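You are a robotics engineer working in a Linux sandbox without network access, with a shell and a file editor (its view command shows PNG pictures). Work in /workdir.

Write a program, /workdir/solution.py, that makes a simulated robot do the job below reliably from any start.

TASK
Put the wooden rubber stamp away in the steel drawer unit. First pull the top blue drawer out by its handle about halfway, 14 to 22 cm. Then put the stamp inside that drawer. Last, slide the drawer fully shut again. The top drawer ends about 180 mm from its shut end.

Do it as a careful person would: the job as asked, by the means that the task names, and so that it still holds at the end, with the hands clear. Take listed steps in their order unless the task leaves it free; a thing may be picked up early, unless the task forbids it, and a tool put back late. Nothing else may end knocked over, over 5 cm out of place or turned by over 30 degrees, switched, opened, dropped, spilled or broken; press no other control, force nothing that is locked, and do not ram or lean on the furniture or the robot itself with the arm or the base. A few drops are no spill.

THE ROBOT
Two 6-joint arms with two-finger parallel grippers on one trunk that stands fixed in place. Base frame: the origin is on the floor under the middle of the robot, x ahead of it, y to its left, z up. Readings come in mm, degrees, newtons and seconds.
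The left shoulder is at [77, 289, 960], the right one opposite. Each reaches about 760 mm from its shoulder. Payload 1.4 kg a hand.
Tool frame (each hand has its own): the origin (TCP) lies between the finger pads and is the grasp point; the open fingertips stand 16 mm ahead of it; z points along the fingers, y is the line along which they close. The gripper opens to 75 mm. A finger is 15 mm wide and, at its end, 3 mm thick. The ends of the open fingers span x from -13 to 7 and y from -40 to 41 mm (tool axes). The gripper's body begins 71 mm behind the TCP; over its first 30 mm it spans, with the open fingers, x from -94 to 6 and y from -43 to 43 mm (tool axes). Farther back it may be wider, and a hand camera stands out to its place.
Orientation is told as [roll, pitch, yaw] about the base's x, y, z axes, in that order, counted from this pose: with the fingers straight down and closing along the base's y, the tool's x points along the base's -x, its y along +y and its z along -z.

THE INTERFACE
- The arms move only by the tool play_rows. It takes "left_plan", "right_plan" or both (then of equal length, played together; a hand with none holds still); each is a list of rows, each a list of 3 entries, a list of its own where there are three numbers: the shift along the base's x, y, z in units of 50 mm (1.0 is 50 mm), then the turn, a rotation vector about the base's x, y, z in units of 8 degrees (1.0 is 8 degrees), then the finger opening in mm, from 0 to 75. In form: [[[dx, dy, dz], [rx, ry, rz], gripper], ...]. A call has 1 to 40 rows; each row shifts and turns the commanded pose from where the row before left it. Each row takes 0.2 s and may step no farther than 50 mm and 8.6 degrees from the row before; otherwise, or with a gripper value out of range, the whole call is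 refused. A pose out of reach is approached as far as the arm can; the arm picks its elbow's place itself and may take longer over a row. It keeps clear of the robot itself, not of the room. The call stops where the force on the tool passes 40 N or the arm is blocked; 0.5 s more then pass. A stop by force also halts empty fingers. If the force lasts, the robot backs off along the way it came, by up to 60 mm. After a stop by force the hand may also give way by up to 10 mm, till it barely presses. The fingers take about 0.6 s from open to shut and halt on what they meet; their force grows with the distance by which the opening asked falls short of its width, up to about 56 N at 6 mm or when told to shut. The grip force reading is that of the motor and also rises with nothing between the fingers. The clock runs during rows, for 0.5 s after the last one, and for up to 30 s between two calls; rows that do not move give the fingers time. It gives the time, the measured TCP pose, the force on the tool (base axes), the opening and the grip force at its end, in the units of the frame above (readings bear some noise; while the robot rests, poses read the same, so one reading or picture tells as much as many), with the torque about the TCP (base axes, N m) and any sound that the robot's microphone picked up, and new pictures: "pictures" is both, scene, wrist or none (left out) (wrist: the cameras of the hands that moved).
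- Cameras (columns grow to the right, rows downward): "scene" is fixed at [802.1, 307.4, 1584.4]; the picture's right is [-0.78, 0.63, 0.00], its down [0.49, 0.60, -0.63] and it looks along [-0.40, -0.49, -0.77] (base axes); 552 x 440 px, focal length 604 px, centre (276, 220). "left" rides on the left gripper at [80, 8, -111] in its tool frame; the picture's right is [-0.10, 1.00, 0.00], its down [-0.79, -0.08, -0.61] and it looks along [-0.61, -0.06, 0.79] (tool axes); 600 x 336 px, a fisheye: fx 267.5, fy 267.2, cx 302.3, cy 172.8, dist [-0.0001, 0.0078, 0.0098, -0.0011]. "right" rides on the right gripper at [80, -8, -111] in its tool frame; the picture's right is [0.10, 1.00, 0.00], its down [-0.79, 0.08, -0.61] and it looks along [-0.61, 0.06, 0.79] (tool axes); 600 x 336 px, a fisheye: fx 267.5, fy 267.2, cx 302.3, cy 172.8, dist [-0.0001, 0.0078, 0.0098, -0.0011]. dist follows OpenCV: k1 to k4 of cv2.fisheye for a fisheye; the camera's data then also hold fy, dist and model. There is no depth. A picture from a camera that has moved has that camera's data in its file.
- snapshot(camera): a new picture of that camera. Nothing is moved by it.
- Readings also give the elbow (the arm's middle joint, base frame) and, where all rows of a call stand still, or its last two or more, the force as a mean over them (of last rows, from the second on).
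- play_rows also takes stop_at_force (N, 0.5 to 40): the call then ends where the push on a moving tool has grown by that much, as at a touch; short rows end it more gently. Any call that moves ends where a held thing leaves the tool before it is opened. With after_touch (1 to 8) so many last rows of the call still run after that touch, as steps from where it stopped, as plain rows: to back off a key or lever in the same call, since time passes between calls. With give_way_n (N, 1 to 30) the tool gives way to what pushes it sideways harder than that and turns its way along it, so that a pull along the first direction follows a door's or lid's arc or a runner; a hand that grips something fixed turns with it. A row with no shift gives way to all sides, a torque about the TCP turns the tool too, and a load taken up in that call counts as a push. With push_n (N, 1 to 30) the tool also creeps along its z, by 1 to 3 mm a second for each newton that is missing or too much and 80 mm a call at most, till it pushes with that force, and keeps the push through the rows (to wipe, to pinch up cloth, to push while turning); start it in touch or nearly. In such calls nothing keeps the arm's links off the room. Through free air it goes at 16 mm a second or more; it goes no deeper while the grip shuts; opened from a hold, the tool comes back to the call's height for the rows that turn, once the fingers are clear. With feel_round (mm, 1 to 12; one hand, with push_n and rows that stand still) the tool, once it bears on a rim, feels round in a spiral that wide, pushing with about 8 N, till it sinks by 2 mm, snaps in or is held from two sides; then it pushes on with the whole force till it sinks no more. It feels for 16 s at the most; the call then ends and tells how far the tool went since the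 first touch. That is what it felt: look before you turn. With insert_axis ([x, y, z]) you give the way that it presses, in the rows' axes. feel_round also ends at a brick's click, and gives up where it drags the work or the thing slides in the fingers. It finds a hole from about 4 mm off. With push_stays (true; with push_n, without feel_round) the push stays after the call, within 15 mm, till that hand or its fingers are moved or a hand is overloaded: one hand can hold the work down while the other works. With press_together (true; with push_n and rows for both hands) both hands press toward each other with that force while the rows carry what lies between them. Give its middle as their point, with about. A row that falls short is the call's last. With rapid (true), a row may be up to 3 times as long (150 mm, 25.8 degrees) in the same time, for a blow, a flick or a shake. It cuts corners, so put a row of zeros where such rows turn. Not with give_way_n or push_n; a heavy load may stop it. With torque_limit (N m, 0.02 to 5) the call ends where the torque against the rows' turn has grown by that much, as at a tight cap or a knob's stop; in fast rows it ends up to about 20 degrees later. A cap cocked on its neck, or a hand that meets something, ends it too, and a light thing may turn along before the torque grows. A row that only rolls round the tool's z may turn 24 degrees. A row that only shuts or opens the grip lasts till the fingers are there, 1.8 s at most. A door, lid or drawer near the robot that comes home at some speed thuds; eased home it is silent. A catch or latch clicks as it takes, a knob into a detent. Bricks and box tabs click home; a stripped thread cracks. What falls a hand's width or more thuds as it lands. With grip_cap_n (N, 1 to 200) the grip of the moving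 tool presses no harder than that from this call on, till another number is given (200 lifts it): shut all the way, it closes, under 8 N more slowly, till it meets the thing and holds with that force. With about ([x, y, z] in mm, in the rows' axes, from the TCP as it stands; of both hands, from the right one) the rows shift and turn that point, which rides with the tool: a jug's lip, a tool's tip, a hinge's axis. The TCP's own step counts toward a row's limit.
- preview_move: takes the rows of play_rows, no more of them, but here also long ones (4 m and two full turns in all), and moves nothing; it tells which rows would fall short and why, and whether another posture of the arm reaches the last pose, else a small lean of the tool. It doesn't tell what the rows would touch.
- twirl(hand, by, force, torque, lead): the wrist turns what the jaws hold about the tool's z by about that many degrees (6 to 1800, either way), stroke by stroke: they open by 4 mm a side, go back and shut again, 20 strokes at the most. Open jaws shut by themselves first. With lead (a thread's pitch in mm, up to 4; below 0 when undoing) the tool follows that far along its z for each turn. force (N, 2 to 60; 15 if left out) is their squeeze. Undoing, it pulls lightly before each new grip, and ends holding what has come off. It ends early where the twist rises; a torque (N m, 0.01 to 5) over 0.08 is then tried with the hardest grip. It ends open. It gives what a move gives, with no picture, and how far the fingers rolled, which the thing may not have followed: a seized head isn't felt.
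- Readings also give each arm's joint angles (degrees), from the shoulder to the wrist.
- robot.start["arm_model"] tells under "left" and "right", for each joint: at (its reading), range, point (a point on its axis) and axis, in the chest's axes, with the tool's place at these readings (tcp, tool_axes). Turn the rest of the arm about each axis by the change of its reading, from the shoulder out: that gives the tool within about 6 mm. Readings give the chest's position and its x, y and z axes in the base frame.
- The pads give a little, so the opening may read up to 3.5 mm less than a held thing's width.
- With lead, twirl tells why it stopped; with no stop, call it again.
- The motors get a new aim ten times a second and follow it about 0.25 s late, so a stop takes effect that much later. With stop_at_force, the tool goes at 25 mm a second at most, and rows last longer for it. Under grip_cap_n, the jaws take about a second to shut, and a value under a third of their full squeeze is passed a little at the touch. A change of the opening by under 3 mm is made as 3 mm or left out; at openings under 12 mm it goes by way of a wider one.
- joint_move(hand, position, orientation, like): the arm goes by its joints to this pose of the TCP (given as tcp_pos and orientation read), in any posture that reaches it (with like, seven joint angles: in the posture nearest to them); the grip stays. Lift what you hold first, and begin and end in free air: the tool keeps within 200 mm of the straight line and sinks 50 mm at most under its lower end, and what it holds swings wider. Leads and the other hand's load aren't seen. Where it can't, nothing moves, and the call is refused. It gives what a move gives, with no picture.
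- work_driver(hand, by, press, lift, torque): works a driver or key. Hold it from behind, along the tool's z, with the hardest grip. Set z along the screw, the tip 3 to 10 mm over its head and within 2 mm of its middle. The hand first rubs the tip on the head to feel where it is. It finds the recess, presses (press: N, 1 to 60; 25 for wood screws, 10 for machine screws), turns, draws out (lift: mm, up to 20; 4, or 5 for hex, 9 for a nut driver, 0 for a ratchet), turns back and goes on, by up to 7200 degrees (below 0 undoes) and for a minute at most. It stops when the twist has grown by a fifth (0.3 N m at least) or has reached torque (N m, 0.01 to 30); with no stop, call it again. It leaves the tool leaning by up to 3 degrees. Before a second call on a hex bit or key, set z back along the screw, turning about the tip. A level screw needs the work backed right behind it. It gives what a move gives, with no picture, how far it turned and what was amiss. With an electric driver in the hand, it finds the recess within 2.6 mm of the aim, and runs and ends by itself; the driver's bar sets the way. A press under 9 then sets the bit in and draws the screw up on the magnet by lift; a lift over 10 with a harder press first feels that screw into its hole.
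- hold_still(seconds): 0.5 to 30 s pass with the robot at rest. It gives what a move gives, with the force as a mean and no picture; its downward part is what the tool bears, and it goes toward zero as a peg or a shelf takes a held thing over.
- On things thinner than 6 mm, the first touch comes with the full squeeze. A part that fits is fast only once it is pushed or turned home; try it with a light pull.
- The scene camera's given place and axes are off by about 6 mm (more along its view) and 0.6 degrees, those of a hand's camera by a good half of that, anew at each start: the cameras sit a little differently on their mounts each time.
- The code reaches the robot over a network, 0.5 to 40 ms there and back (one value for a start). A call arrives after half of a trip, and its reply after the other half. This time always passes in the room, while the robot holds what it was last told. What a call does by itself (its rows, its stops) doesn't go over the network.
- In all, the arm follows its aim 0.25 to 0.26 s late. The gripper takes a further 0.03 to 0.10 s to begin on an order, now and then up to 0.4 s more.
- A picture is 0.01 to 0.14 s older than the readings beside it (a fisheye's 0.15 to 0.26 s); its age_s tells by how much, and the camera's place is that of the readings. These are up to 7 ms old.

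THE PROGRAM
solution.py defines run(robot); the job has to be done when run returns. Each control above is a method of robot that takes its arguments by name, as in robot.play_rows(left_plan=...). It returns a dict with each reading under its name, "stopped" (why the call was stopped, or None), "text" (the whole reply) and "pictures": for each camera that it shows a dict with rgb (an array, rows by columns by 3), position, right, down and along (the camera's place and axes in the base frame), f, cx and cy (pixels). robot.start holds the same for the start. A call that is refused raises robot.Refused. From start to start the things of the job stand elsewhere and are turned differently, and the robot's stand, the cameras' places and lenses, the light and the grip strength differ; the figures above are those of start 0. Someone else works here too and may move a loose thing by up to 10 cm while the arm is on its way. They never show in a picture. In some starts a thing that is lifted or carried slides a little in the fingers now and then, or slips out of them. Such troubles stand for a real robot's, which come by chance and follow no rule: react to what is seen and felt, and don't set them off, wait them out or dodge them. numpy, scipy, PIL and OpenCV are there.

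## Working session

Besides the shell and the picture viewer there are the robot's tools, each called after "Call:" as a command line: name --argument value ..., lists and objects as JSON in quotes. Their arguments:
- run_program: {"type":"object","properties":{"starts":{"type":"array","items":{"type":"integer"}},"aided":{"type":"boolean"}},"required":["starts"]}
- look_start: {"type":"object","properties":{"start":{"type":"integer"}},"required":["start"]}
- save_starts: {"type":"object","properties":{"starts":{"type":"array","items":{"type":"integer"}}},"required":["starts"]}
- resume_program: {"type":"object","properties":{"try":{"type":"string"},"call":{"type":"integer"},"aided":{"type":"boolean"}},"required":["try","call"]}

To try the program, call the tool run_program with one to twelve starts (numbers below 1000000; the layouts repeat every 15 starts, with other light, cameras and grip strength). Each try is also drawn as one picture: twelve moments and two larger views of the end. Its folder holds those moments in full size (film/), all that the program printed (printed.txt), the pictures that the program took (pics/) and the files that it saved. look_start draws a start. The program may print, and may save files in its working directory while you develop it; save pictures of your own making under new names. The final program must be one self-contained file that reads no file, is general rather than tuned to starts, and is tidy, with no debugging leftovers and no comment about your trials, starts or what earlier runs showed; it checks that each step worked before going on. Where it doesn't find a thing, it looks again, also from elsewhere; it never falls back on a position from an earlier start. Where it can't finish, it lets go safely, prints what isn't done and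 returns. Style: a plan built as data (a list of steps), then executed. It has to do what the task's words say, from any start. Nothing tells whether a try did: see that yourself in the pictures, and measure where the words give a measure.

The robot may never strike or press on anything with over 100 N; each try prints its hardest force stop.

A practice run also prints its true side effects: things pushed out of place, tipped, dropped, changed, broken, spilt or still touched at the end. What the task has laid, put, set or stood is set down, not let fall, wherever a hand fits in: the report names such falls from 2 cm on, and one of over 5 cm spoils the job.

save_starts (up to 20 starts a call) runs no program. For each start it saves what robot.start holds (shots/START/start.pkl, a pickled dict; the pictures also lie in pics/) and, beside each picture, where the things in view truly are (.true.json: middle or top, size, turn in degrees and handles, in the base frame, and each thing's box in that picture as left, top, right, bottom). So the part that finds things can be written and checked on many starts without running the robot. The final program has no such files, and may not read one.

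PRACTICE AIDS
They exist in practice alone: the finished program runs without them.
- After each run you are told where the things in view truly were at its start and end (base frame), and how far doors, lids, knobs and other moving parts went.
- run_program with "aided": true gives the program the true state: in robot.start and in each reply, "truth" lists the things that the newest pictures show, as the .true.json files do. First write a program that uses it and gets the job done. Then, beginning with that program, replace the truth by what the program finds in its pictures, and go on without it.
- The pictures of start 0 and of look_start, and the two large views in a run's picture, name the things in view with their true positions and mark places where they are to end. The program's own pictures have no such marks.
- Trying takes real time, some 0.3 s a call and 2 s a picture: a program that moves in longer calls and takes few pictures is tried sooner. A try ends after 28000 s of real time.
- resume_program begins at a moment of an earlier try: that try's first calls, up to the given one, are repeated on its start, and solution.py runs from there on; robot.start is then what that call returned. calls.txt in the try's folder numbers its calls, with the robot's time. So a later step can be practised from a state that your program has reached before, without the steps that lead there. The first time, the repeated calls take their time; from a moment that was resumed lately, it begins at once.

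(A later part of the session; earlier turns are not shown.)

```bash
cd /workdir && cat runs/010_start6/trace.txt | cut -c1-330 | grep -v route | head -120
```

```text
  UNIT (array([386.4,  82.8,   0. ]), [('scene', np.float64(0.58)), ('left', 1.0), ('right', 1.0)]) err [2.9 0.2] 7.6s
  STAMP scene (array([-103.5,  119.5,  783.5]), 'standing', False, 0.87, 1.0) true [-104.  120.  784.] 0.1s
  plan_pull ['left', -1.0, 18.0, 0.0, 0.0, 90.0] 0.5s
4 r t15.2 at [  80.6  532.3 1031.3] lag [ 0.1 -0.1 -0.6] 0.5d F [-2.7  0.   0.9] w 75.0 op 0.0  
5 l t18.9 at [ 35.7   1.8 752.5] lag [-2.   1.8  4.5] 0.8d F [-1.6 -0.1  1.2] w 33.8 op 0.0  
6 l t19.7 at [ 35.7   1.8 752.5] lag [-2.   1.8  4.5] 0.8d F [-0.2  0.7  2. ] w 33.8 op 0.0  
  LOOK 7 True n179 s0.66 op 0.0 true 0.0 shift [ 1.8 -2.9  0.4] twist [2.7 0.9 3.4] 1.0s
8 l t22.6 at [ 24.9  -1.  693.1] lag [2.2 0.8 1.8] 0.6d F [ 2.9 -1.   2.5] w 33.8 op 0.0  
9 l t23.4 at [ 21.5  -0.5 693.8] lag [2.1 0.5 0.4] 0.6d F [ 2.2 -1.3  0.9] w 33.8 op 0.0  
10 l t24.1 at [ 21.5  -0.5 693.8] lag [2.1 0.5 0.4] 0.6d F [ 2.3 -0.8  1.7] w 33.8 op 0.0  
  LOOK 11 True n165 s0.54 op 0.0 true 0.0 shift [ 3.4 -3.5  1.6] twist [2.9 1.4 2.7] 0.6s
12 l t26.3 at [  9.8  -0.2 664.5] lag [2.  0.2 2.4] 0.2d F [ 1.8 -2.   2.6] w 33.8 op 0.0  
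13 l t27.1 at [  9.9  -0.3 664.1] lag [2.1 0.1 2. ] 0.2d F [ 2.1 -1.3  3.1] w 33.8 op 0.0  
  LOOK 14 True n155 s0.48 op 0.0 true 0.0 shift [ 3.3 -1.1  1.5] twist [2.4 1.3 3.1] 0.6s
15 l t29.3 at [ -1.5   0.3 631. ] lag [1.6 0.4 3.9] 0.3d F [ 2.2 -2.   1.9] w 33.8 op 0.0  
16 l t30.6 at [ -2.3   1.5 631.2] lag [0.8 1.6 4.1] 0.3d F [ 2.8 -1.3  2.9] w 11.5 op -0.0  
17 l t33.0 at [ 69.1   3.7 631.3] lag [-17.9   3.8   4.2] 3.2d F [-4.8 -1.4 -0.4] w 11.5 op 69.0  
18 l t34.1 at [ 95.    3.3 631.5] lag [-15.7   3.5   4.4] 3.2d F [-5.2 -0.5  0.7] w 11.5 op 94.7  
19 l t35.3 at [ 93.3   2.8 632. ] lag [-1.7 -0.5  0.5] 0.4d F [ 0.2 -0.1 -0.3] w 11.5 op 94.8  
20 l t36.4 at [ 93.4   2.8 632.1] lag [-1.6 -0.5  0.6] 0.4d F [-0.3  0.4 -0.4] w 33.6 op 94.8  
  plan_hook ['left', -1.0, 0.0, 0.0, 0.0, 164.0] 0.0s
21 l t37.2 at [ 93.4   2.8 632.1] lag [-1.6 -0.5  0.6] 0.4d F [0.  0.5 0.5] w 33.6 op 94.8  
  LOOK 22 True n93 s0.46 op 95.5 true 94.8 shift [-0.8 -3.8 -1.7] twist [2.9 1.2 3.8] 0.5s
23 l t39.5 at [101.6   1.7 632. ] lag [-4.8  1.7  3. ] 1.8d F [ 1.3 -1.2  2.6] w 33.6 op 94.8  
24 l t41.4 at [157.7   3.6 629.1] lag [-17.3   3.6   0.1] 3.6d F [-4.4  0.4 -2.7] w 33.8 op 149.3  
25 l t42.4 at [159.    3.6 629. ] lag [-38.4   3.6  -0. ] 3.6d F [-4.3  1.2 -3. ] w 33.8 op 150.7  ["left hand out of reach, approached as far as the arm can: row 2 (row 2: the arm would meet the robot's body; short by 13.0 mm and 0.0 degrees)"]
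26 l t43.1 at [159.1   3.6 629. ] lag [-59.3   3.6  -0. ] 3.6d F [-4.7  0.6 -2.7] w 33.8 op 150.7  ["left hand out of reach, approached as far as the arm can: row 1 (row 1: the arm would meet the robot's body; short by 4.0 mm and 0.0 degrees)"]
27 l t43.9 at [159.1   3.6 629. ] lag [-80.3   3.6  -0. ] 3.6d F [-5.6  1.6 -3.3] w 33.8 op 150.8  ["left hand out of reach, approached as far as the arm can: row 1 (row 1: the arm would meet the robot's body; short by 4.0 mm and 0.0 degrees)"]
28 l t46.4 at [110.8   1.7 631.7] lag [-48.2  -1.8   2.7] 2.7d F [ 6.4 -1.6  3.7] w 33.6 op 109.3  
29 l t47.4 at [105.3   1.8 631.9] lag [-48.7  -1.7   2.9] 2.7d F [ 4.8 -1.3  3.6] w 33.6 op 103.8  
30 l t48.5 at [104.2   1.3 631. ] lag [-49.8  -2.2   2. ] 2.3d F [4.5 0.6 1.9] w 50.4 op 95.4  
31 l t51.9 at [ 47.    0.3 797.9] lag [-57.2  -1.   -6.2] 0.8d F [-0.5  0.  -2.7] w 50.6 op 87.2  
  plan_view ['left', (array([ 78.8, -86.6, 840. ]), 'z', [0.0, 0.0, -1.0], 'x', [0.5, -0.87, 0.0])] 0.0s
32 l t53.9 at [ 16.7 -85.2 837.1] lag [-62.1   1.4  -2.9] 0.4d F [-3.1  1.5 -2.2] w 50.6 op 87.2  
PRINT pull the top drawer half out: the left hand didn't get there (it fell short)
  plan_pull ['right', 1.0, 9.0, 0.0, 0.0, 120.0] 0.5s
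33 l t58.1 at [  74.4 -366.5 1015.7] lag [ 0.1 -0.9 -1.5] 0.9d F [ 2.1  2.3 -3.6] w 50.6 op 87.2  
34 r t68.0 at [152.9   0.6 702.4] lag [-0.6  0.6  4.2] 0.8d F [1.1 5.  2.6] w 34.0 op 87.2  
35 r t68.8 at [152.9   0.5 702.4] lag [-0.6  0.5  4.2] 0.8d F [-0.1  4.4  1.9] w 34.0 op 87.2  
  LOOK 36 False n65 s0.34 op 143.1 true 87.2 shift [ 2.7  5.1 13.1] twist [ 2.5 -0.5 -2.1] 0.9s
37 r t71.2 at [150.5  -0.7 663.5] lag [ 1.8 -0.1  4.1] 0.6d F [1.6 4.8 2.7] w 34.0 op 87.2  
38 r t72.0 at [150.5  -0.8 663.5] lag [ 1.8 -0.2  4.1] 0.6d F [2.1 4.2 2.2] w 34.0 op 87.2  
  LOOK 39 False n52 s0.29 op 143.1 true 87.2 shift [ 2.7  5.1 13.1] twist [ 2.5 -0.5 -2.1] 0.9s
PRINT pull the top drawer half out: the handle isn't seen
40 r t73.7 at [151.3  -1.4 664.3] lag [ 0.8 -0.6  0.8] 0.1d F [-1.3 -3.7 -2.7] w 34.0 op 87.2  
41 r t74.6 at [153.5   1.1 675.6] lag [-0.3  2.4 -5.3] 0.5d F [-2.4 -4.5 -3.2] w 34.0 op 87.2  
  plan_view ['right', (array([ 78.8,  86.6, 840. ]), 'z', [0.0, 0.0, -1.0], 'x', [0.5, 0.87, 0.0])] 0.0s
42 r t81.8 at [ 81.  86. 835.] lag [ 2.2 -0.6 -5. ] 0.8d F [-4.5 -5.8 -1.2] w 34.0 op 87.2  
43 r t82.5 at [ 81.1  86.2 834.9] lag [ 2.3 -0.4 -5.1] 0.8d F [-3.2 -3.1 -0.5] w 34.0 op 87.2  
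  LOOK 44 True n109 s0.54 op 128.9 true 87.2 shift [ 9.5 10.9 15.3] twist [ 2.1  1.9 -1.5] 0.9s
  plan_pull ['right', 1.0, 15.0, -10.0, 0.0, 105.0] 0.5s
45 r t90.0 at [143.7   6.6 701.4] lag [-2.2 -5.1  5.7] 1.1d F [-0.2  0.8  2.2] w 34.0 op 87.2  
46 r t90.8 at [144.1   7.7 700.8] lag [-1.8 -4.   5.1] 1.0d F [-0.5  0.9  1.9] w 34.0 op 87.2  
  LOOK 47 True n111 s0.50 op 124.7 true 87.2 shift [34.  22.6  5.5] twist [ 2.6  2.7 -2.8] 1.0s
48 r t93.5 at [134.1   6.5 661.5] lag [-0.6 -3.   4.2] 0.9d F [3.8 5.8 4. ] w 34.0 op 87.2  
49 r t94.2 at [134.1   6.4 661.6] lag [-0.6 -3.1  4.3] 1.0d F [3.2 4.1 2.5] w 34.0 op 87.2  
  LOOK 50 True n98 s0.56 op 124.4 true 87.2 shift [33.1 22.8  5.6] twist [ 2.3  3.5 -2.2] 0.5s
51 r t96.3 at [123.   -0.1 628.9] lag [-1.2 -2.7  4. ] 1.0d F [2.3 3.4 2.8] w 34.0 op 87.2  
52 r t97.5 at [122.7  -0.3 629.3] lag [-1.5 -2.9  4.4] 0.7d F [2.  2.7 3.1] w 10.1 op 87.3  
53 r t98.7 at [119.3   1.1 628.7] lag [14.5 -1.5  3.8] 1.7d F [6.6 5.  5.5] w 10.1 op 85.1  
54 r t99.8 at [ 96.    1.4 628.4] lag [12.2 -1.2  3.5] 1.7d F [6.5 5.3 5.6] w 10.1 op 62.4  
55 r t101.0 at [ 97.1   0.3 629.1] lag [ 1.1 -1.1  0.7] 0.1d F [-0.4 -1.4  0.5] w 10.1 op 62.3  
56 r t102.1 at [ 98.2   0.3 628.8] lag [ 2.2 -1.1  0.4] 0.3d F [ 0.7 -0.4  0.1] w 34.3 op 61.5  
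  plan_hook ['right', 1.0, 4.0, -10.0, 0.0, 180.0] 0.0s
57 r t102.9 at [ 98.1   0.4 628.8] lag [ 2.1 -1.   0.4] 0.3d F [ 0.6 -0.1  0.6] w 34.3 op 61.5  
  LOOK 58 True n62 s0.44 op 101.4 true 61.5 shift [33.6 22.2  5.4] twist [ 1.9  2.7 -1.8] 0.5s
59 r t105.2 at [110.6  -2.4 633. ] lag [-1.5 -1.9  4.7] 0.9d F [4.4 7.1 4.4] w 34.3 op 61.5  
60 r t107.3 at [168.7  -5.  628.8] lag [-22.1  -4.5   0.5] 3.7d F [-6.  -3.1 -3.1] w 34.5 op 114.5  
61 r t108.2 at [177.7  -5.1 628.9] lag [-40.3  -4.6   0.6] 3.8d F [-6.6 -6.4 -6.3] w 34.5 op 123.3  ["right hand out of reach, approached as far as the arm can: row 2 (row 2: the arm would meet the robot's body; short by 5.0 mm and 0.0 degrees)"]
62 r t109.0 at [178.2  -4.9 628.6] lag [-58.1  -4.4   0.3] 3.8d F [-6.  -2.2 -2.1] w 34.5 op 123.7  ["right hand out of reach, approached as far as the arm can: row 1 (row 1: the arm would meet the robot's body; short by 3.0 mm and 0.0 degrees)"]
63 r t109.8 at [178.2  -4.9 628.6] lag [-75.9  -4.4   0.3] 3.8d F [-5.7 -2.8 -2.2] w 34.5 op 123.7  ["right hand out of reach, approached as far as the arm can: row 1 (row 1: the arm would meet the robot's body; short by 4.0 mm and 0.0 degrees)"]
64 r t112.3 at [138.7  -4.4 631.1] lag [-39.5   0.5   2.5] 2.1d F [6.6 5.7 4.5] w 34.0 op 95.3  
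65 r t113.2 at [134.2  -4.5 631.4] lag [-39.    0.4   2.8] 2.2d F [6.6 3.8 3.8] w 34.0 op 91.0  
66 r t115.1 at [110.3  11.5 652.7] lag [-29.1   6.5 -30.9] 3.7d F [ 7.6  1.9 -9.3] w 34.7 op 64.3  
  plan_view ['right', (array([113.4, 129.9, 840. ]), 'z', [0.0, 0.0, -1.0], 'x', [0.5, 0.87, 0.0])] 0.0s
67 r t121.7 at [ 59.7 127.8 834.1] lag [-53.6  -2.1  -5.9] 0.6d F [-5.3 -5.4 -0.2] w 34.3 op 61.6  
PRINT pull the top drawer half out: the right hand didn't get there (it fell short)
PRINT pull the top drawer half out: neither hand reaches the handle
68 r t122.9 at [ 59.7 127.8 834. ] lag [ 0.   0.  -0.1] 0.1d F [-4.5 -3.6 -0.6] w 34.3 op 61.6  
  plan_view ['right', (array([ 88.4,  86.6, 840. ]), 'z', [0.0, 0.0, -1.0], 'x', [0.5, 0.87, 0.0])] 0.0s
69 r t124.2 at [ 86.   89.1 848.8] lag [-2.3  2.5  8.8] 1.0d F [-1.2 -1.6 -0.2] w 34.3 op 61.6  
70 r t125.0 at [ 86.6  88.7 848.7] lag [-1.7  2.1  8.7] 0.9d F [ 2.2  1.  -0.2] w 34.3 op 61.6  
  LOOK 71 True n110 s0.56 op 162.2 true 61.6 shift [14.6 16.8 16.6] twist [ 0.2  4.3 -0.9] 0.9s
  STAMP scene (array([-103.5,  118.9,  783. ]), 'standing', False, 0.87, 1.0) true [-104.  120.  784.] 0.2s
  plan_pick ['right', ('z', [-0.28, 0.0, -0.96], 'x', [0.0, 1.0, 0.0])] 1.0s
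73 r t129.1 at [-83.5 122.4 881.8] lag [0.6 0.5 8.5] 1.2d F [ 8.7  6.4 -1.5] w 34.3 op 61.6  
74 r t130.2 at [-83.7 123.  882.4] lag [0.4 1.1 9.1] 1.1d F [ 5.5  5.  -0.9] w 66.2 op 61.6  
75 r t131.0 at [-83.7 123.  882.4] lag [0.4 1.1 9.1] 1.1d F [ 5.8  4.4 -0.7] w 66.2 op 61.6  
  LOOK 76 True n51 s0.49 op 162.2 true 61.6 shift [ 4.  16.9  5.8] twist [ 1.8 -1.  -1.8] 0.6s
  STAMP right (array([-102.9,  128.3,  780.1]), 'standing', False, 0.94, 1.0) true [-104.  120.  784.] 0.2s
77 r t133.4 at [-92.4 132.4 822.3] lag [ 2.4  2.2 -1.5] 0.9d F [ 0.9 -0.7  0.1] w 66.2 op 61.6  
78 r t134.1 at [-92.8 132.6 826.7] lag [ 3.5  3.2 -5.6] 0.9d F [ 0.5 -1.6 -2.6] w 66.2 op 61.6  
79 r t134.9 at [-94.1 131.4 833.2] lag [ 3.5  3.1 -4. ] 0.7d F [-0.1 -0.3 -2.5] w 66.2 op 61.6  
80 r t135.6 at [-94.2 131.4 833.2] lag [ 3.4  3.1 -4. ] 0.7d F [ 0.4  0.2 -1. ] w 66.2 op 61.6  
  LOOK 81 True n49 s0.48 op 162.2 true 61.6 shift [ 1.1 16.9  2.4] twist [ 1.9 -3.3 -1.7] 0.4s
  STAMP right (array([-104.3,  128.9,  779. ]), 'standing', False, 0.92, 1.0) true [-104.  120.  784.] 0.2s
82 r t137.8 at [-110.1  127.5  814.1] lag [-1.  -1.4 12.9] 1.2d F [2.7 1.4 2.5] w 66.2 op 61.6  
83 r t138.8 at [-105.3  131.9  796.9] lag [-0.5 -1.3 10.6] 0.9d F [-4.8 -4.2  0.2] w 66.2 op 61.6  
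84 r t139.5 at [-104.9  132.3  796.2] lag [-0.1 -0.9  9.9] 0.8d F [-0.9 -1.1  0.6] w 66.2 op 61.6  
  LOOK 85 True n50 s0.50 op 162.2 true 61.6 shift [ 1.1 17.   0.7] twist [ 1.7 -5.  -1.7] 0.4s
  FOLLOW [-102.7  127.2  774.8] ov 0.94 in tool [-4.1 -2.7 -3.9] tilt 4.4 true [-104.  120.  784.] 0.0s
86 r t140.7 at [-108.5  132.9  794.6] lag [-1.2  0.5 10.2] 0.9d F [-0.8 -1.2  3.2] w 66.0 op 61.6  
87 r t142.1 at [-109.7  133.4  796.8] lag [-2.4  1.  12.4] 0.9d F [-0.2  0.   2.5] w 26.9 op 61.6  
88 r t143.6 at [-105.2  137.3  818.5] lag [ 2.4  4.7 -6.8] 1.3d F [-3.5 -3.7 -2.2] w 26.9 op 61.6  
89 r t144.8 at [-109.9  133.   836.9] lag [ 2.2  4.3 -6. ] 1.1d F [-0.1  1.3 -1.9] w 26.9 op 61.6  
90 r t145.5 at [-110.  133.  837.] lag [ 2.1  4.3 -5.9] 1.1d F [ 1.4  1.3 -2.1] w 26.9 op 61.6  
  LOOK 91 True n60 s0.51 op 162.2 true 61.6 shift [ 1.2 14.5  2.3] twist [ 1.5 -3.2 -1.9] 0.4s
  FOLLOW [-115.5  123.6  819.6] ov 0.93 in tool [-8.6 -4.4 -3.7] tilt 3.1 true [-109.  121.  829.] 0.1s
  plan_set_down [(array([ 16.3, -22.8, 603.4]), 'z', [-0.29, -0.0, -0.96], 'x', [0.0, 1.0, -0.01]), 0.12, 0.85] 0.1s
  plan_carry 30 0.0s
92 r t149.5 at [ 14.7 -21.4 840.3] lag [-1.6  1.3  8. ] 1.0d F [ 1.4  7.1 -0.7] w 26.9 op 61.6  
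93 r t150.2 at [ 14.9 -21.6 840.4] lag [-1.4  1.1  8.1] 1.0d F [ 2.2  6.1 -0.4] w 26.9 op 61.6  
  LOOK 94 False n48 s0.33 op 162.2 true 61.6 shift [ 1.2 14.5  2.3] twist [ 1.5 -3.2 -1.9] 0.9s
  FOLLOW [ 10.6 -29.1 821.5] ov 0.94 in tool [-8.4 -3.3 -3.7] tilt 2.4 true [ 12. -27. 830.] 0.0s
95 r t153.5 at [ 16.7 -23.7 766.7] lag [-1.   0.2 21.4] 0.9d F [4.  8.4 5.3] w 26.9 op 61.6  
96 r t154.4 at [ 15.1 -22.7 767. ] lag [-1.7  0.1 24.6] 1.0d F [-1.9 -6.   7.1] w 26.9 op 61.6  
PRINT put the stamp in the drawer: the right hand didn't get there (it fell short)
97 r t157.6 at [ 19.9 -13.  767.2] lag [0. 0. 0.] 0.0d F [-0.3 -4.   4. ] w 26.9 op 55.5 stopped in row 14 (right hand): the force on the tool passed its limit at 42 N (the readings are from after the stop); the commanded pose is now the measured one ['stops so far: 1, the hardest at 42 N', 'stopped in row 14 (right hand): the f
98 r t158.3 at [ 19.8 -13.5 767.2] lag [-0.1 -0.5  0. ] 0.1d F [-0.  -3.5  4.8] w 26.9 op 55.5  ['stops so far: 1, the hardest at 42 N']
99 r t159.1 at [ 19.8 -13.7 767. ] lag [-0.  -0.2 -0.2] 0.1d F [3.5 3.4 4.6] w 26.9 op 55.4  ['stops so far: 1, the hardest at 42 N']
```

View /workdir/runs/010_start6/film.png

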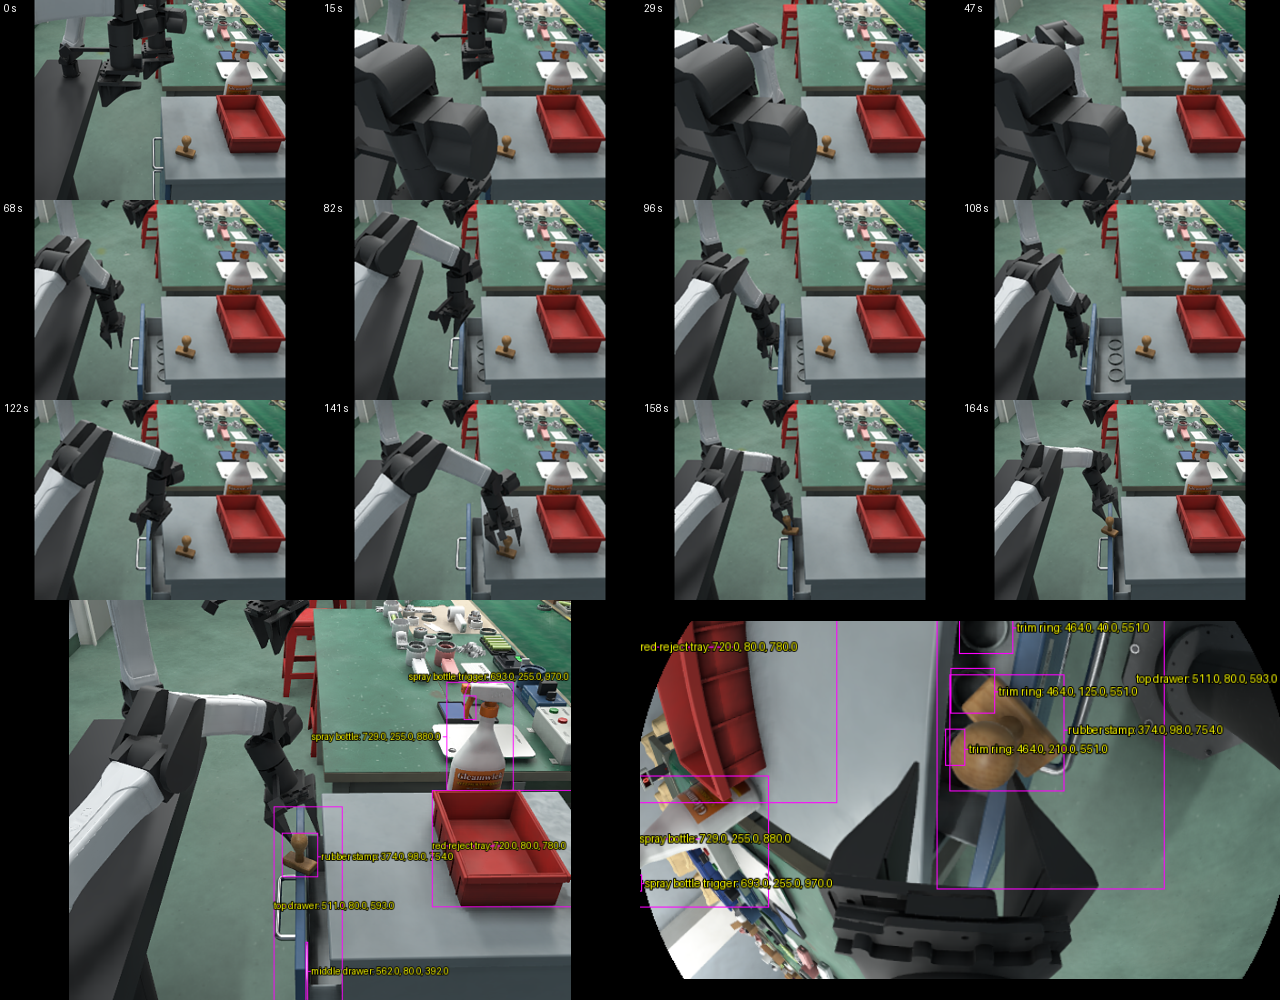

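```bash
cd /workdir && sed -n 1,48p runs/010_start13/trace.txt | cut -c1-300 | grep -v route | tail -32; echo; grep -v "^[0-9]" runs/010_start4/trace.txt | grep -v route | cut -c1-200; grep -h -B3 -A3 "heard\|reach" runs/010_start{4,12,10}/trace.txt | cut -c1-200
```

```text
  LOOK 13 True n195 s0.60 op 0.0 true 0.0 shift [ -3.7 -12.6  -0.7] twist [-2.9 -0.2  0.3] 0.7s
14 l t28.3 at [ -0.7  -1.1 628.8] lag [0.5 1.7 5.6] 0.3d F [ 2.8 -2.4  3.3] w 33.6 op 0.0  
15 l t29.4 at [ -2.2  -0.3 629.7] lag [-1.1  2.6  6.5] 0.6d F [ 4.6 -4.5  3.5] w 10.8 op 0.3  
16 l t31.9 at [ 87.6   2.1 629. ] lag [-16.3   4.9   5.8] 2.8d F [-3.4 -0.2  1.5] w 10.8 op 85.0  
17 l t33.1 at [108.    2.6 629.2] lag [-16.1   5.5   6. ] 2.9d F [-4.9  2.8 -0.4] w 10.8 op 104.8  
18 l t34.4 at [106.7   1.5 629.1] lag [-1.3 -1.1 -0.1] 0.3d F [ 0.8 -2.3  2.2] w 10.8 op 104.8  
19 l t35.5 at [106.7   1.6 629.2] lag [-1.3 -1.   0. ] 0.3d F [ 0.2 -2.4  1. ] w 33.9 op 104.8  
  plan_hook ['left', -1.0, 6.0, 0.0, 0.0, 180.0] 0.0s
20 l t36.3 at [106.7   1.6 629.2] lag [-1.3 -1.   0. ] 0.3d F [ 0.4 -1.8  0.2] w 33.9 op 104.8  
  LOOK 21 True n142 s0.59 op 108.4 true 104.8 shift [ -4.3 -15.5  -0.4] twist [-2.8  0.9  0.2] 0.5s
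22 l t38.7 at [117.7   2.7 632.3] lag [-1.4  2.7  4.4] 0.6d F [ 3.8 -4.3  2.8] w 33.9 op 104.8  
23 l t40.9 at [170.1   3.8 628.2] lag [-20.6   3.8   0.3] 3.5d F [-6.   6.9 -4.3] w 34.3 op 151.8  
24 l t42.0 at [186.5   3.6 628.2] lag [-30.1   3.6   0.3] 3.6d F [-5.9  4.5 -2.5] w 34.3 op 167.8  ["left hand out of reach, approached as far as the arm can: row 3 (row 3: the arm would meet the robot's body; short by 6.0 mm and 0.0 degrees)"]
25 l t42.7 at [186.5   3.5 628.2] lag [-39.6   3.5   0.3] 3.6d F [-5.4  3.2 -2.2] w 34.3 op 167.8  ["left hand out of reach, approached as far as the arm can: row 1 (row 1: the arm would meet the robot's body; short by 10.0 mm and 0.0 degrees)"]
26 l t43.5 at [186.6   3.5 628.2] lag [-49.1   3.5   0.3] 3.6d F [-5.4  4.  -2.6] w 34.3 op 167.9  ["left hand out of reach, approached as far as the arm can: row 1 (row 1: the arm would meet the robot's body; short by 10.0 mm and 0.0 degrees)"]
27 l t45.4 at [169.2   3.3 631.9] lag [-17.4  -0.1   3.7] 1.4d F [ 5.3 -4.1  3.9] w 33.6 op 166.9  
28 l t46.1 at [166.6   3.2 632.1] lag [-15.   -0.3   3.9] 1.8d F [ 5.6 -3.7  3.6] w 33.6 op 163.8  
29 l t47.9 at [159.7  -1.7 670. ] lag [-13.7  -4.7 -12.1] 2.6d F [ 0.7  6.  -5.3] w 33.6 op 157.9  
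  plan_view ['left', (array([ 92.5, -86.6, 840. ]), 'z', [0.0, 0.0, -1.0], 'x', [0.5, -0.87, 0.0])] 0.0s
30 l t54.1 at [ 66.2 -88.4 831.1] lag [-26.3  -1.8  -8.9] 1.5d F [-0.1  0.  -2.4] w 33.9 op 157.6  
PRINT pull the top drawer half out: the left hand didn't get there (it fell short)
  plan_pull ['left', -1.0, 9.0, 0.0, 0.0, 180.0] 0.5s
31 l t56.8 at [185.4   4.2 764. ] lag [-4.3  4.2 11.5] 2.1d F [-1.1  1.3  0.7] w 33.9 op 157.6  
32 l t57.5 at [185.6   4.2 763.9] lag [-4.1  4.2 11.4] 2.0d F [-1.5  2.2  0.1] w 33.9 op 157.6  
  LOOK 33 True n143 s0.67 op 166.8 true 157.6 shift [  2.4 -19.5   0.6] twist [-4.3  2.   1.4] 1.0s
34 l t60.4 at [178.   -1.1 702.4] lag [-2.9  2.4 14. ] 1.6d F [ 3.6 -5.   3.3] w 33.9 op 157.6  
35 l t61.1 at [177.9  -1.  702.5] lag [-3.   2.5 14.1] 1.6d F [ 2.5 -2.8  2.2] w 33.9 op 157.6  
  LOOK 36 True n109 s0.58 op 166.6 true 157.6 shift [  1.5 -19.7  -0.8] twist [-4.2  2.   0.8] 0.6s
37 l t63.2 at [172.8  -0.5 666.5] lag [-1.1  1.5 13.4] 1.2d F [ 3.2 -4.5  3.3] w 33.9 op 157.6  
38 l t64.0 at [172.8  -0.4 666.6] lag [-1.1  1.6 13.5] 1.3d F [ 2.8 -4.   3.2] w 33.9 op 157.6  
  LOOK 39 True n102 s0.57 op 167.0 true 157.6 shift [  0.4 -13.9  -2.4] twist [-3.7  2.2  0.7] 0.5s
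40 l t66.0 at [166.4   0.1 630.4] lag [-1.1  1.4 12.2] 1.5d F [ 1.7 -4.   3.1] w 33.9 op 157.6  

  UNIT (array([ 281.2, -239.4,    0. ]), [('scene', 1.0), ('left', np.float64(0.97))]) err [2.7 0.5] 7.6s
  STAMP scene (array([-119.3,  -34.8,  783.8]), 'standing', False, 0.89, 1.0) true [-116.  -36.  784.] 0.2s
  plan_pull ['left', 1.0, 48.0, 0.0, 0.0, 180.0] 0.6s
  LOOK 7 True n234 s0.78 op 0.0 true 0.0 shift [13.4  3.2  5. ] twist [-0.1  0.9 -2. ] 1.0s
  LOOK 10 True n245 s0.84 op 0.0 true 0.0 shift [14.8  0.4  3.5] twist [-0.2  0.7 -1.8] 0.5s
  plan_view ['left', (array([ 95.4,  83.7, 840. ]), 'z', [-0.13, -0.22, -0.97], 'x', [0.48, 0.84, -0.26])] 0.0s
  LOOK 20 False n57 s0.24 op 179.6 true 181.7 shift [14.8  0.4  3.5] twist [-0.2  0.7 -1.8] 0.9s
  plan_view ['right', (array([ 29.7,  98.5, 880. ]), 'z', [0.0, 0.0, -1.0], 'x', [-0.17, 0.98, 0.0])] 0.0s
  LOOK 24 False n40 s0.36 op 179.6 true 181.7 shift [0. 0. 0.] twist [0. 0. 0.] 0.7s
  plan_view ['right', (array([ 73.1, 147.7, 930. ]), 'z', [0.0, 0.0, -1.0], 'x', [0.17, 0.98, 0.0])] 0.0s
  LOOK 27 False n40 s0.24 op 179.6 true 181.7 shift [0. 0. 0.] twist [0. 0. 0.] 0.7s
  plan_pull ['left', 1.0, 48.0, 0.0, 0.0, 180.0] 0.7s
  LOOK 31 True n179 s0.75 op 182.4 true 181.7 shift [14.6  2.9 11.9] twist [-0.5  1.6 -1.2] 1.0s
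  LOOK 34 True n182 s0.79 op 185.6 true 181.7 shift [17.5  2.2 10.4] twist [-0.4  1.9 -1.2] 0.5s
  plan_view ['right', (array([ 30.1,  98.5, 880. ]), 'z', [0.0, 0.0, -1.0], 'x', [-0.17, 0.98, 0.0])] 0.0s
  LOOK 46 False n44 s0.36 op 180.5 true 171.0 shift [0. 0. 0.] twist [0. 0. 0.] 0.7s
  plan_view ['right', (array([ 97.5,  86.6, 880. ]), 'z', [0.0, 0.0, -1.0], 'x', [0.5, 0.87, 0.0])] 0.0s
  LOOK 49 False n67 s0.32 op 180.5 true 171.0 shift [0. 0. 0.] twist [0. 0. 0.] 0.8s
  plan_view ['right', (array([ 47.5,   0. , 840. ]), 'z', [0.0, 0.0, -1.0], 'x', [1.0, -0.0, 0.0])] 0.0s
  LOOK 52 True n115 s0.70 op 170.7 true 171.0 shift [ 0.5 -4.6 -3.7] twist [-2.2  3.7  0.7] 0.8s
  STAMP scene (array([-118.8,  -34.7,  783.8]), 'standing', False, 0.89, 1.0) true [-116.  -36.  784.] 0.2s
  plan_pick ['right', ('z', [-0.17, -0.3, -0.94], 'x', [0.47, 0.81, -0.34])] 1.4s
  LOOK 56 True n70 s0.77 op 170.7 true 171.0 shift [1.2 1.9 9.1] twist [-0.3  3.1 -1.1] 0.6s
  STAMP right (array([-118.2,  -37.8,  783.4]), 'standing', False, 0.92, 1.0) true [-116.  -36.  784.] 0.2s
  LOOK 60 True n44 s0.56 op 170.7 true 171.0 shift [ 2.8  2.9 12.1] twist [ 0.6  3.4 -2.1] 0.4s
  STAMP right (array([-115.3,  -37.7,  785.9]), 'standing', False, 0.89, 1.0) true [-116.  -36.  784.] 0.2s
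  LOOK 63 True n39 s0.53 op 170.7 true 171.0 shift [-4.4  3.8  9.1] twist [ 0.2  2.2 -1.4] 0.4s
  FOLLOW [-119.8  -38.1  786.1] ov 0.83 in tool [ -7.7   2.7 -10.1] tilt 1.4 true [-116.  -36.  784.] 0.0s
  LOOK 69 True n42 s0.51 op 170.7 true 171.0 shift [-4.6  4.7 12.4] twist [ 0.4  2.7 -1.6] 0.4s
  FOLLOW [-122.3  -34.2  814.4] ov 0.86 in tool [-2.6 -3.2 -5.1] tilt 1.7 true [-118.  -34.  810.] 0.0s
  plan_set_down [(array([  41.2, -135. ,  602.1]), 'z', [-0.0, -0.33, -0.94], 'x', [0.0, 0.94, -0.33]), 0.69, 1.4] 0.1s
  plan_carry 30 0.1s
  LOOK 72 True n73 s0.81 op 170.7 true 171.0 shift [-0.9 -4.1  0.8] twist [-2.5  1.5 -0.2] 0.9s
  FOLLOW [  40.5 -144.7  801.5] ov 0.86 in tool [-3.2 -3.1 -5.5] tilt 2.3 true [  39. -134.  808.] 0.0s
  LOOK 75 True n86 s0.80 op 170.7 true 171.0 shift [-1.1 -4.   0.3] twist [-1.9  1.2  0.4] 0.5s
  FOLLOW [  41.4 -135.5  735.8] ov 0.87 in tool [-3.2 -3.1 -5.5] tilt 2.2 true [  40. -127.  743.] 0.0s
  LOOK 78 True n49 s0.86 op 170.7 true 171.0 shift [-4.3 -4.4  0.5] twist [-2.   0.7  0.3] 0.4s
  FOLLOW [  36.6 -135.9  667.7] ov 0.87 in tool [-2.5 -1.3 -6.1] tilt 0.3 true [  39. -127.  674.] 0.0s
  LOOK 87 True n80 s0.80 op 170.7 true 171.1 shift [-1.1 -5.3 -0.1] twist [-2.1  1.2  0.3] 0.4s
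  STAMP right (array([  40.2, -136.5,  584. ]), 'standing', True, 0.94, 0.97) true [  40. -128.  596.] 0.1s
  plan_push ['right', 1.0, 22.0, 0.0, -35.0, 0] 0.5s
  LOOK 90 True n196 s0.85 op 169.1 true 171.1 shift [ 1.5 -5.5 -5.8] twist [-2.1 -0.3  0.9] 1.0s
  LOOK 93 True n189 s0.80 op 168.1 true 171.1 shift [ 0.3 -4.4 -6.3] twist [-2.4 -0.4  1.2] 0.6s
  LOOK 96 True n179 s0.78 op 168.8 true 171.1 shift [ 0.4 -4.4 -6.7] twist [-2.8 -0.3  1.7] 0.5s
  LOOK 105 True n211 s0.70 op -2.3 true -0.0 shift [-2.6 -5.8 -3.6] twist [-2.3  0.2  0.8] 1.2s
PRINT The stamp is in the top drawer, and the drawer is shut.
```

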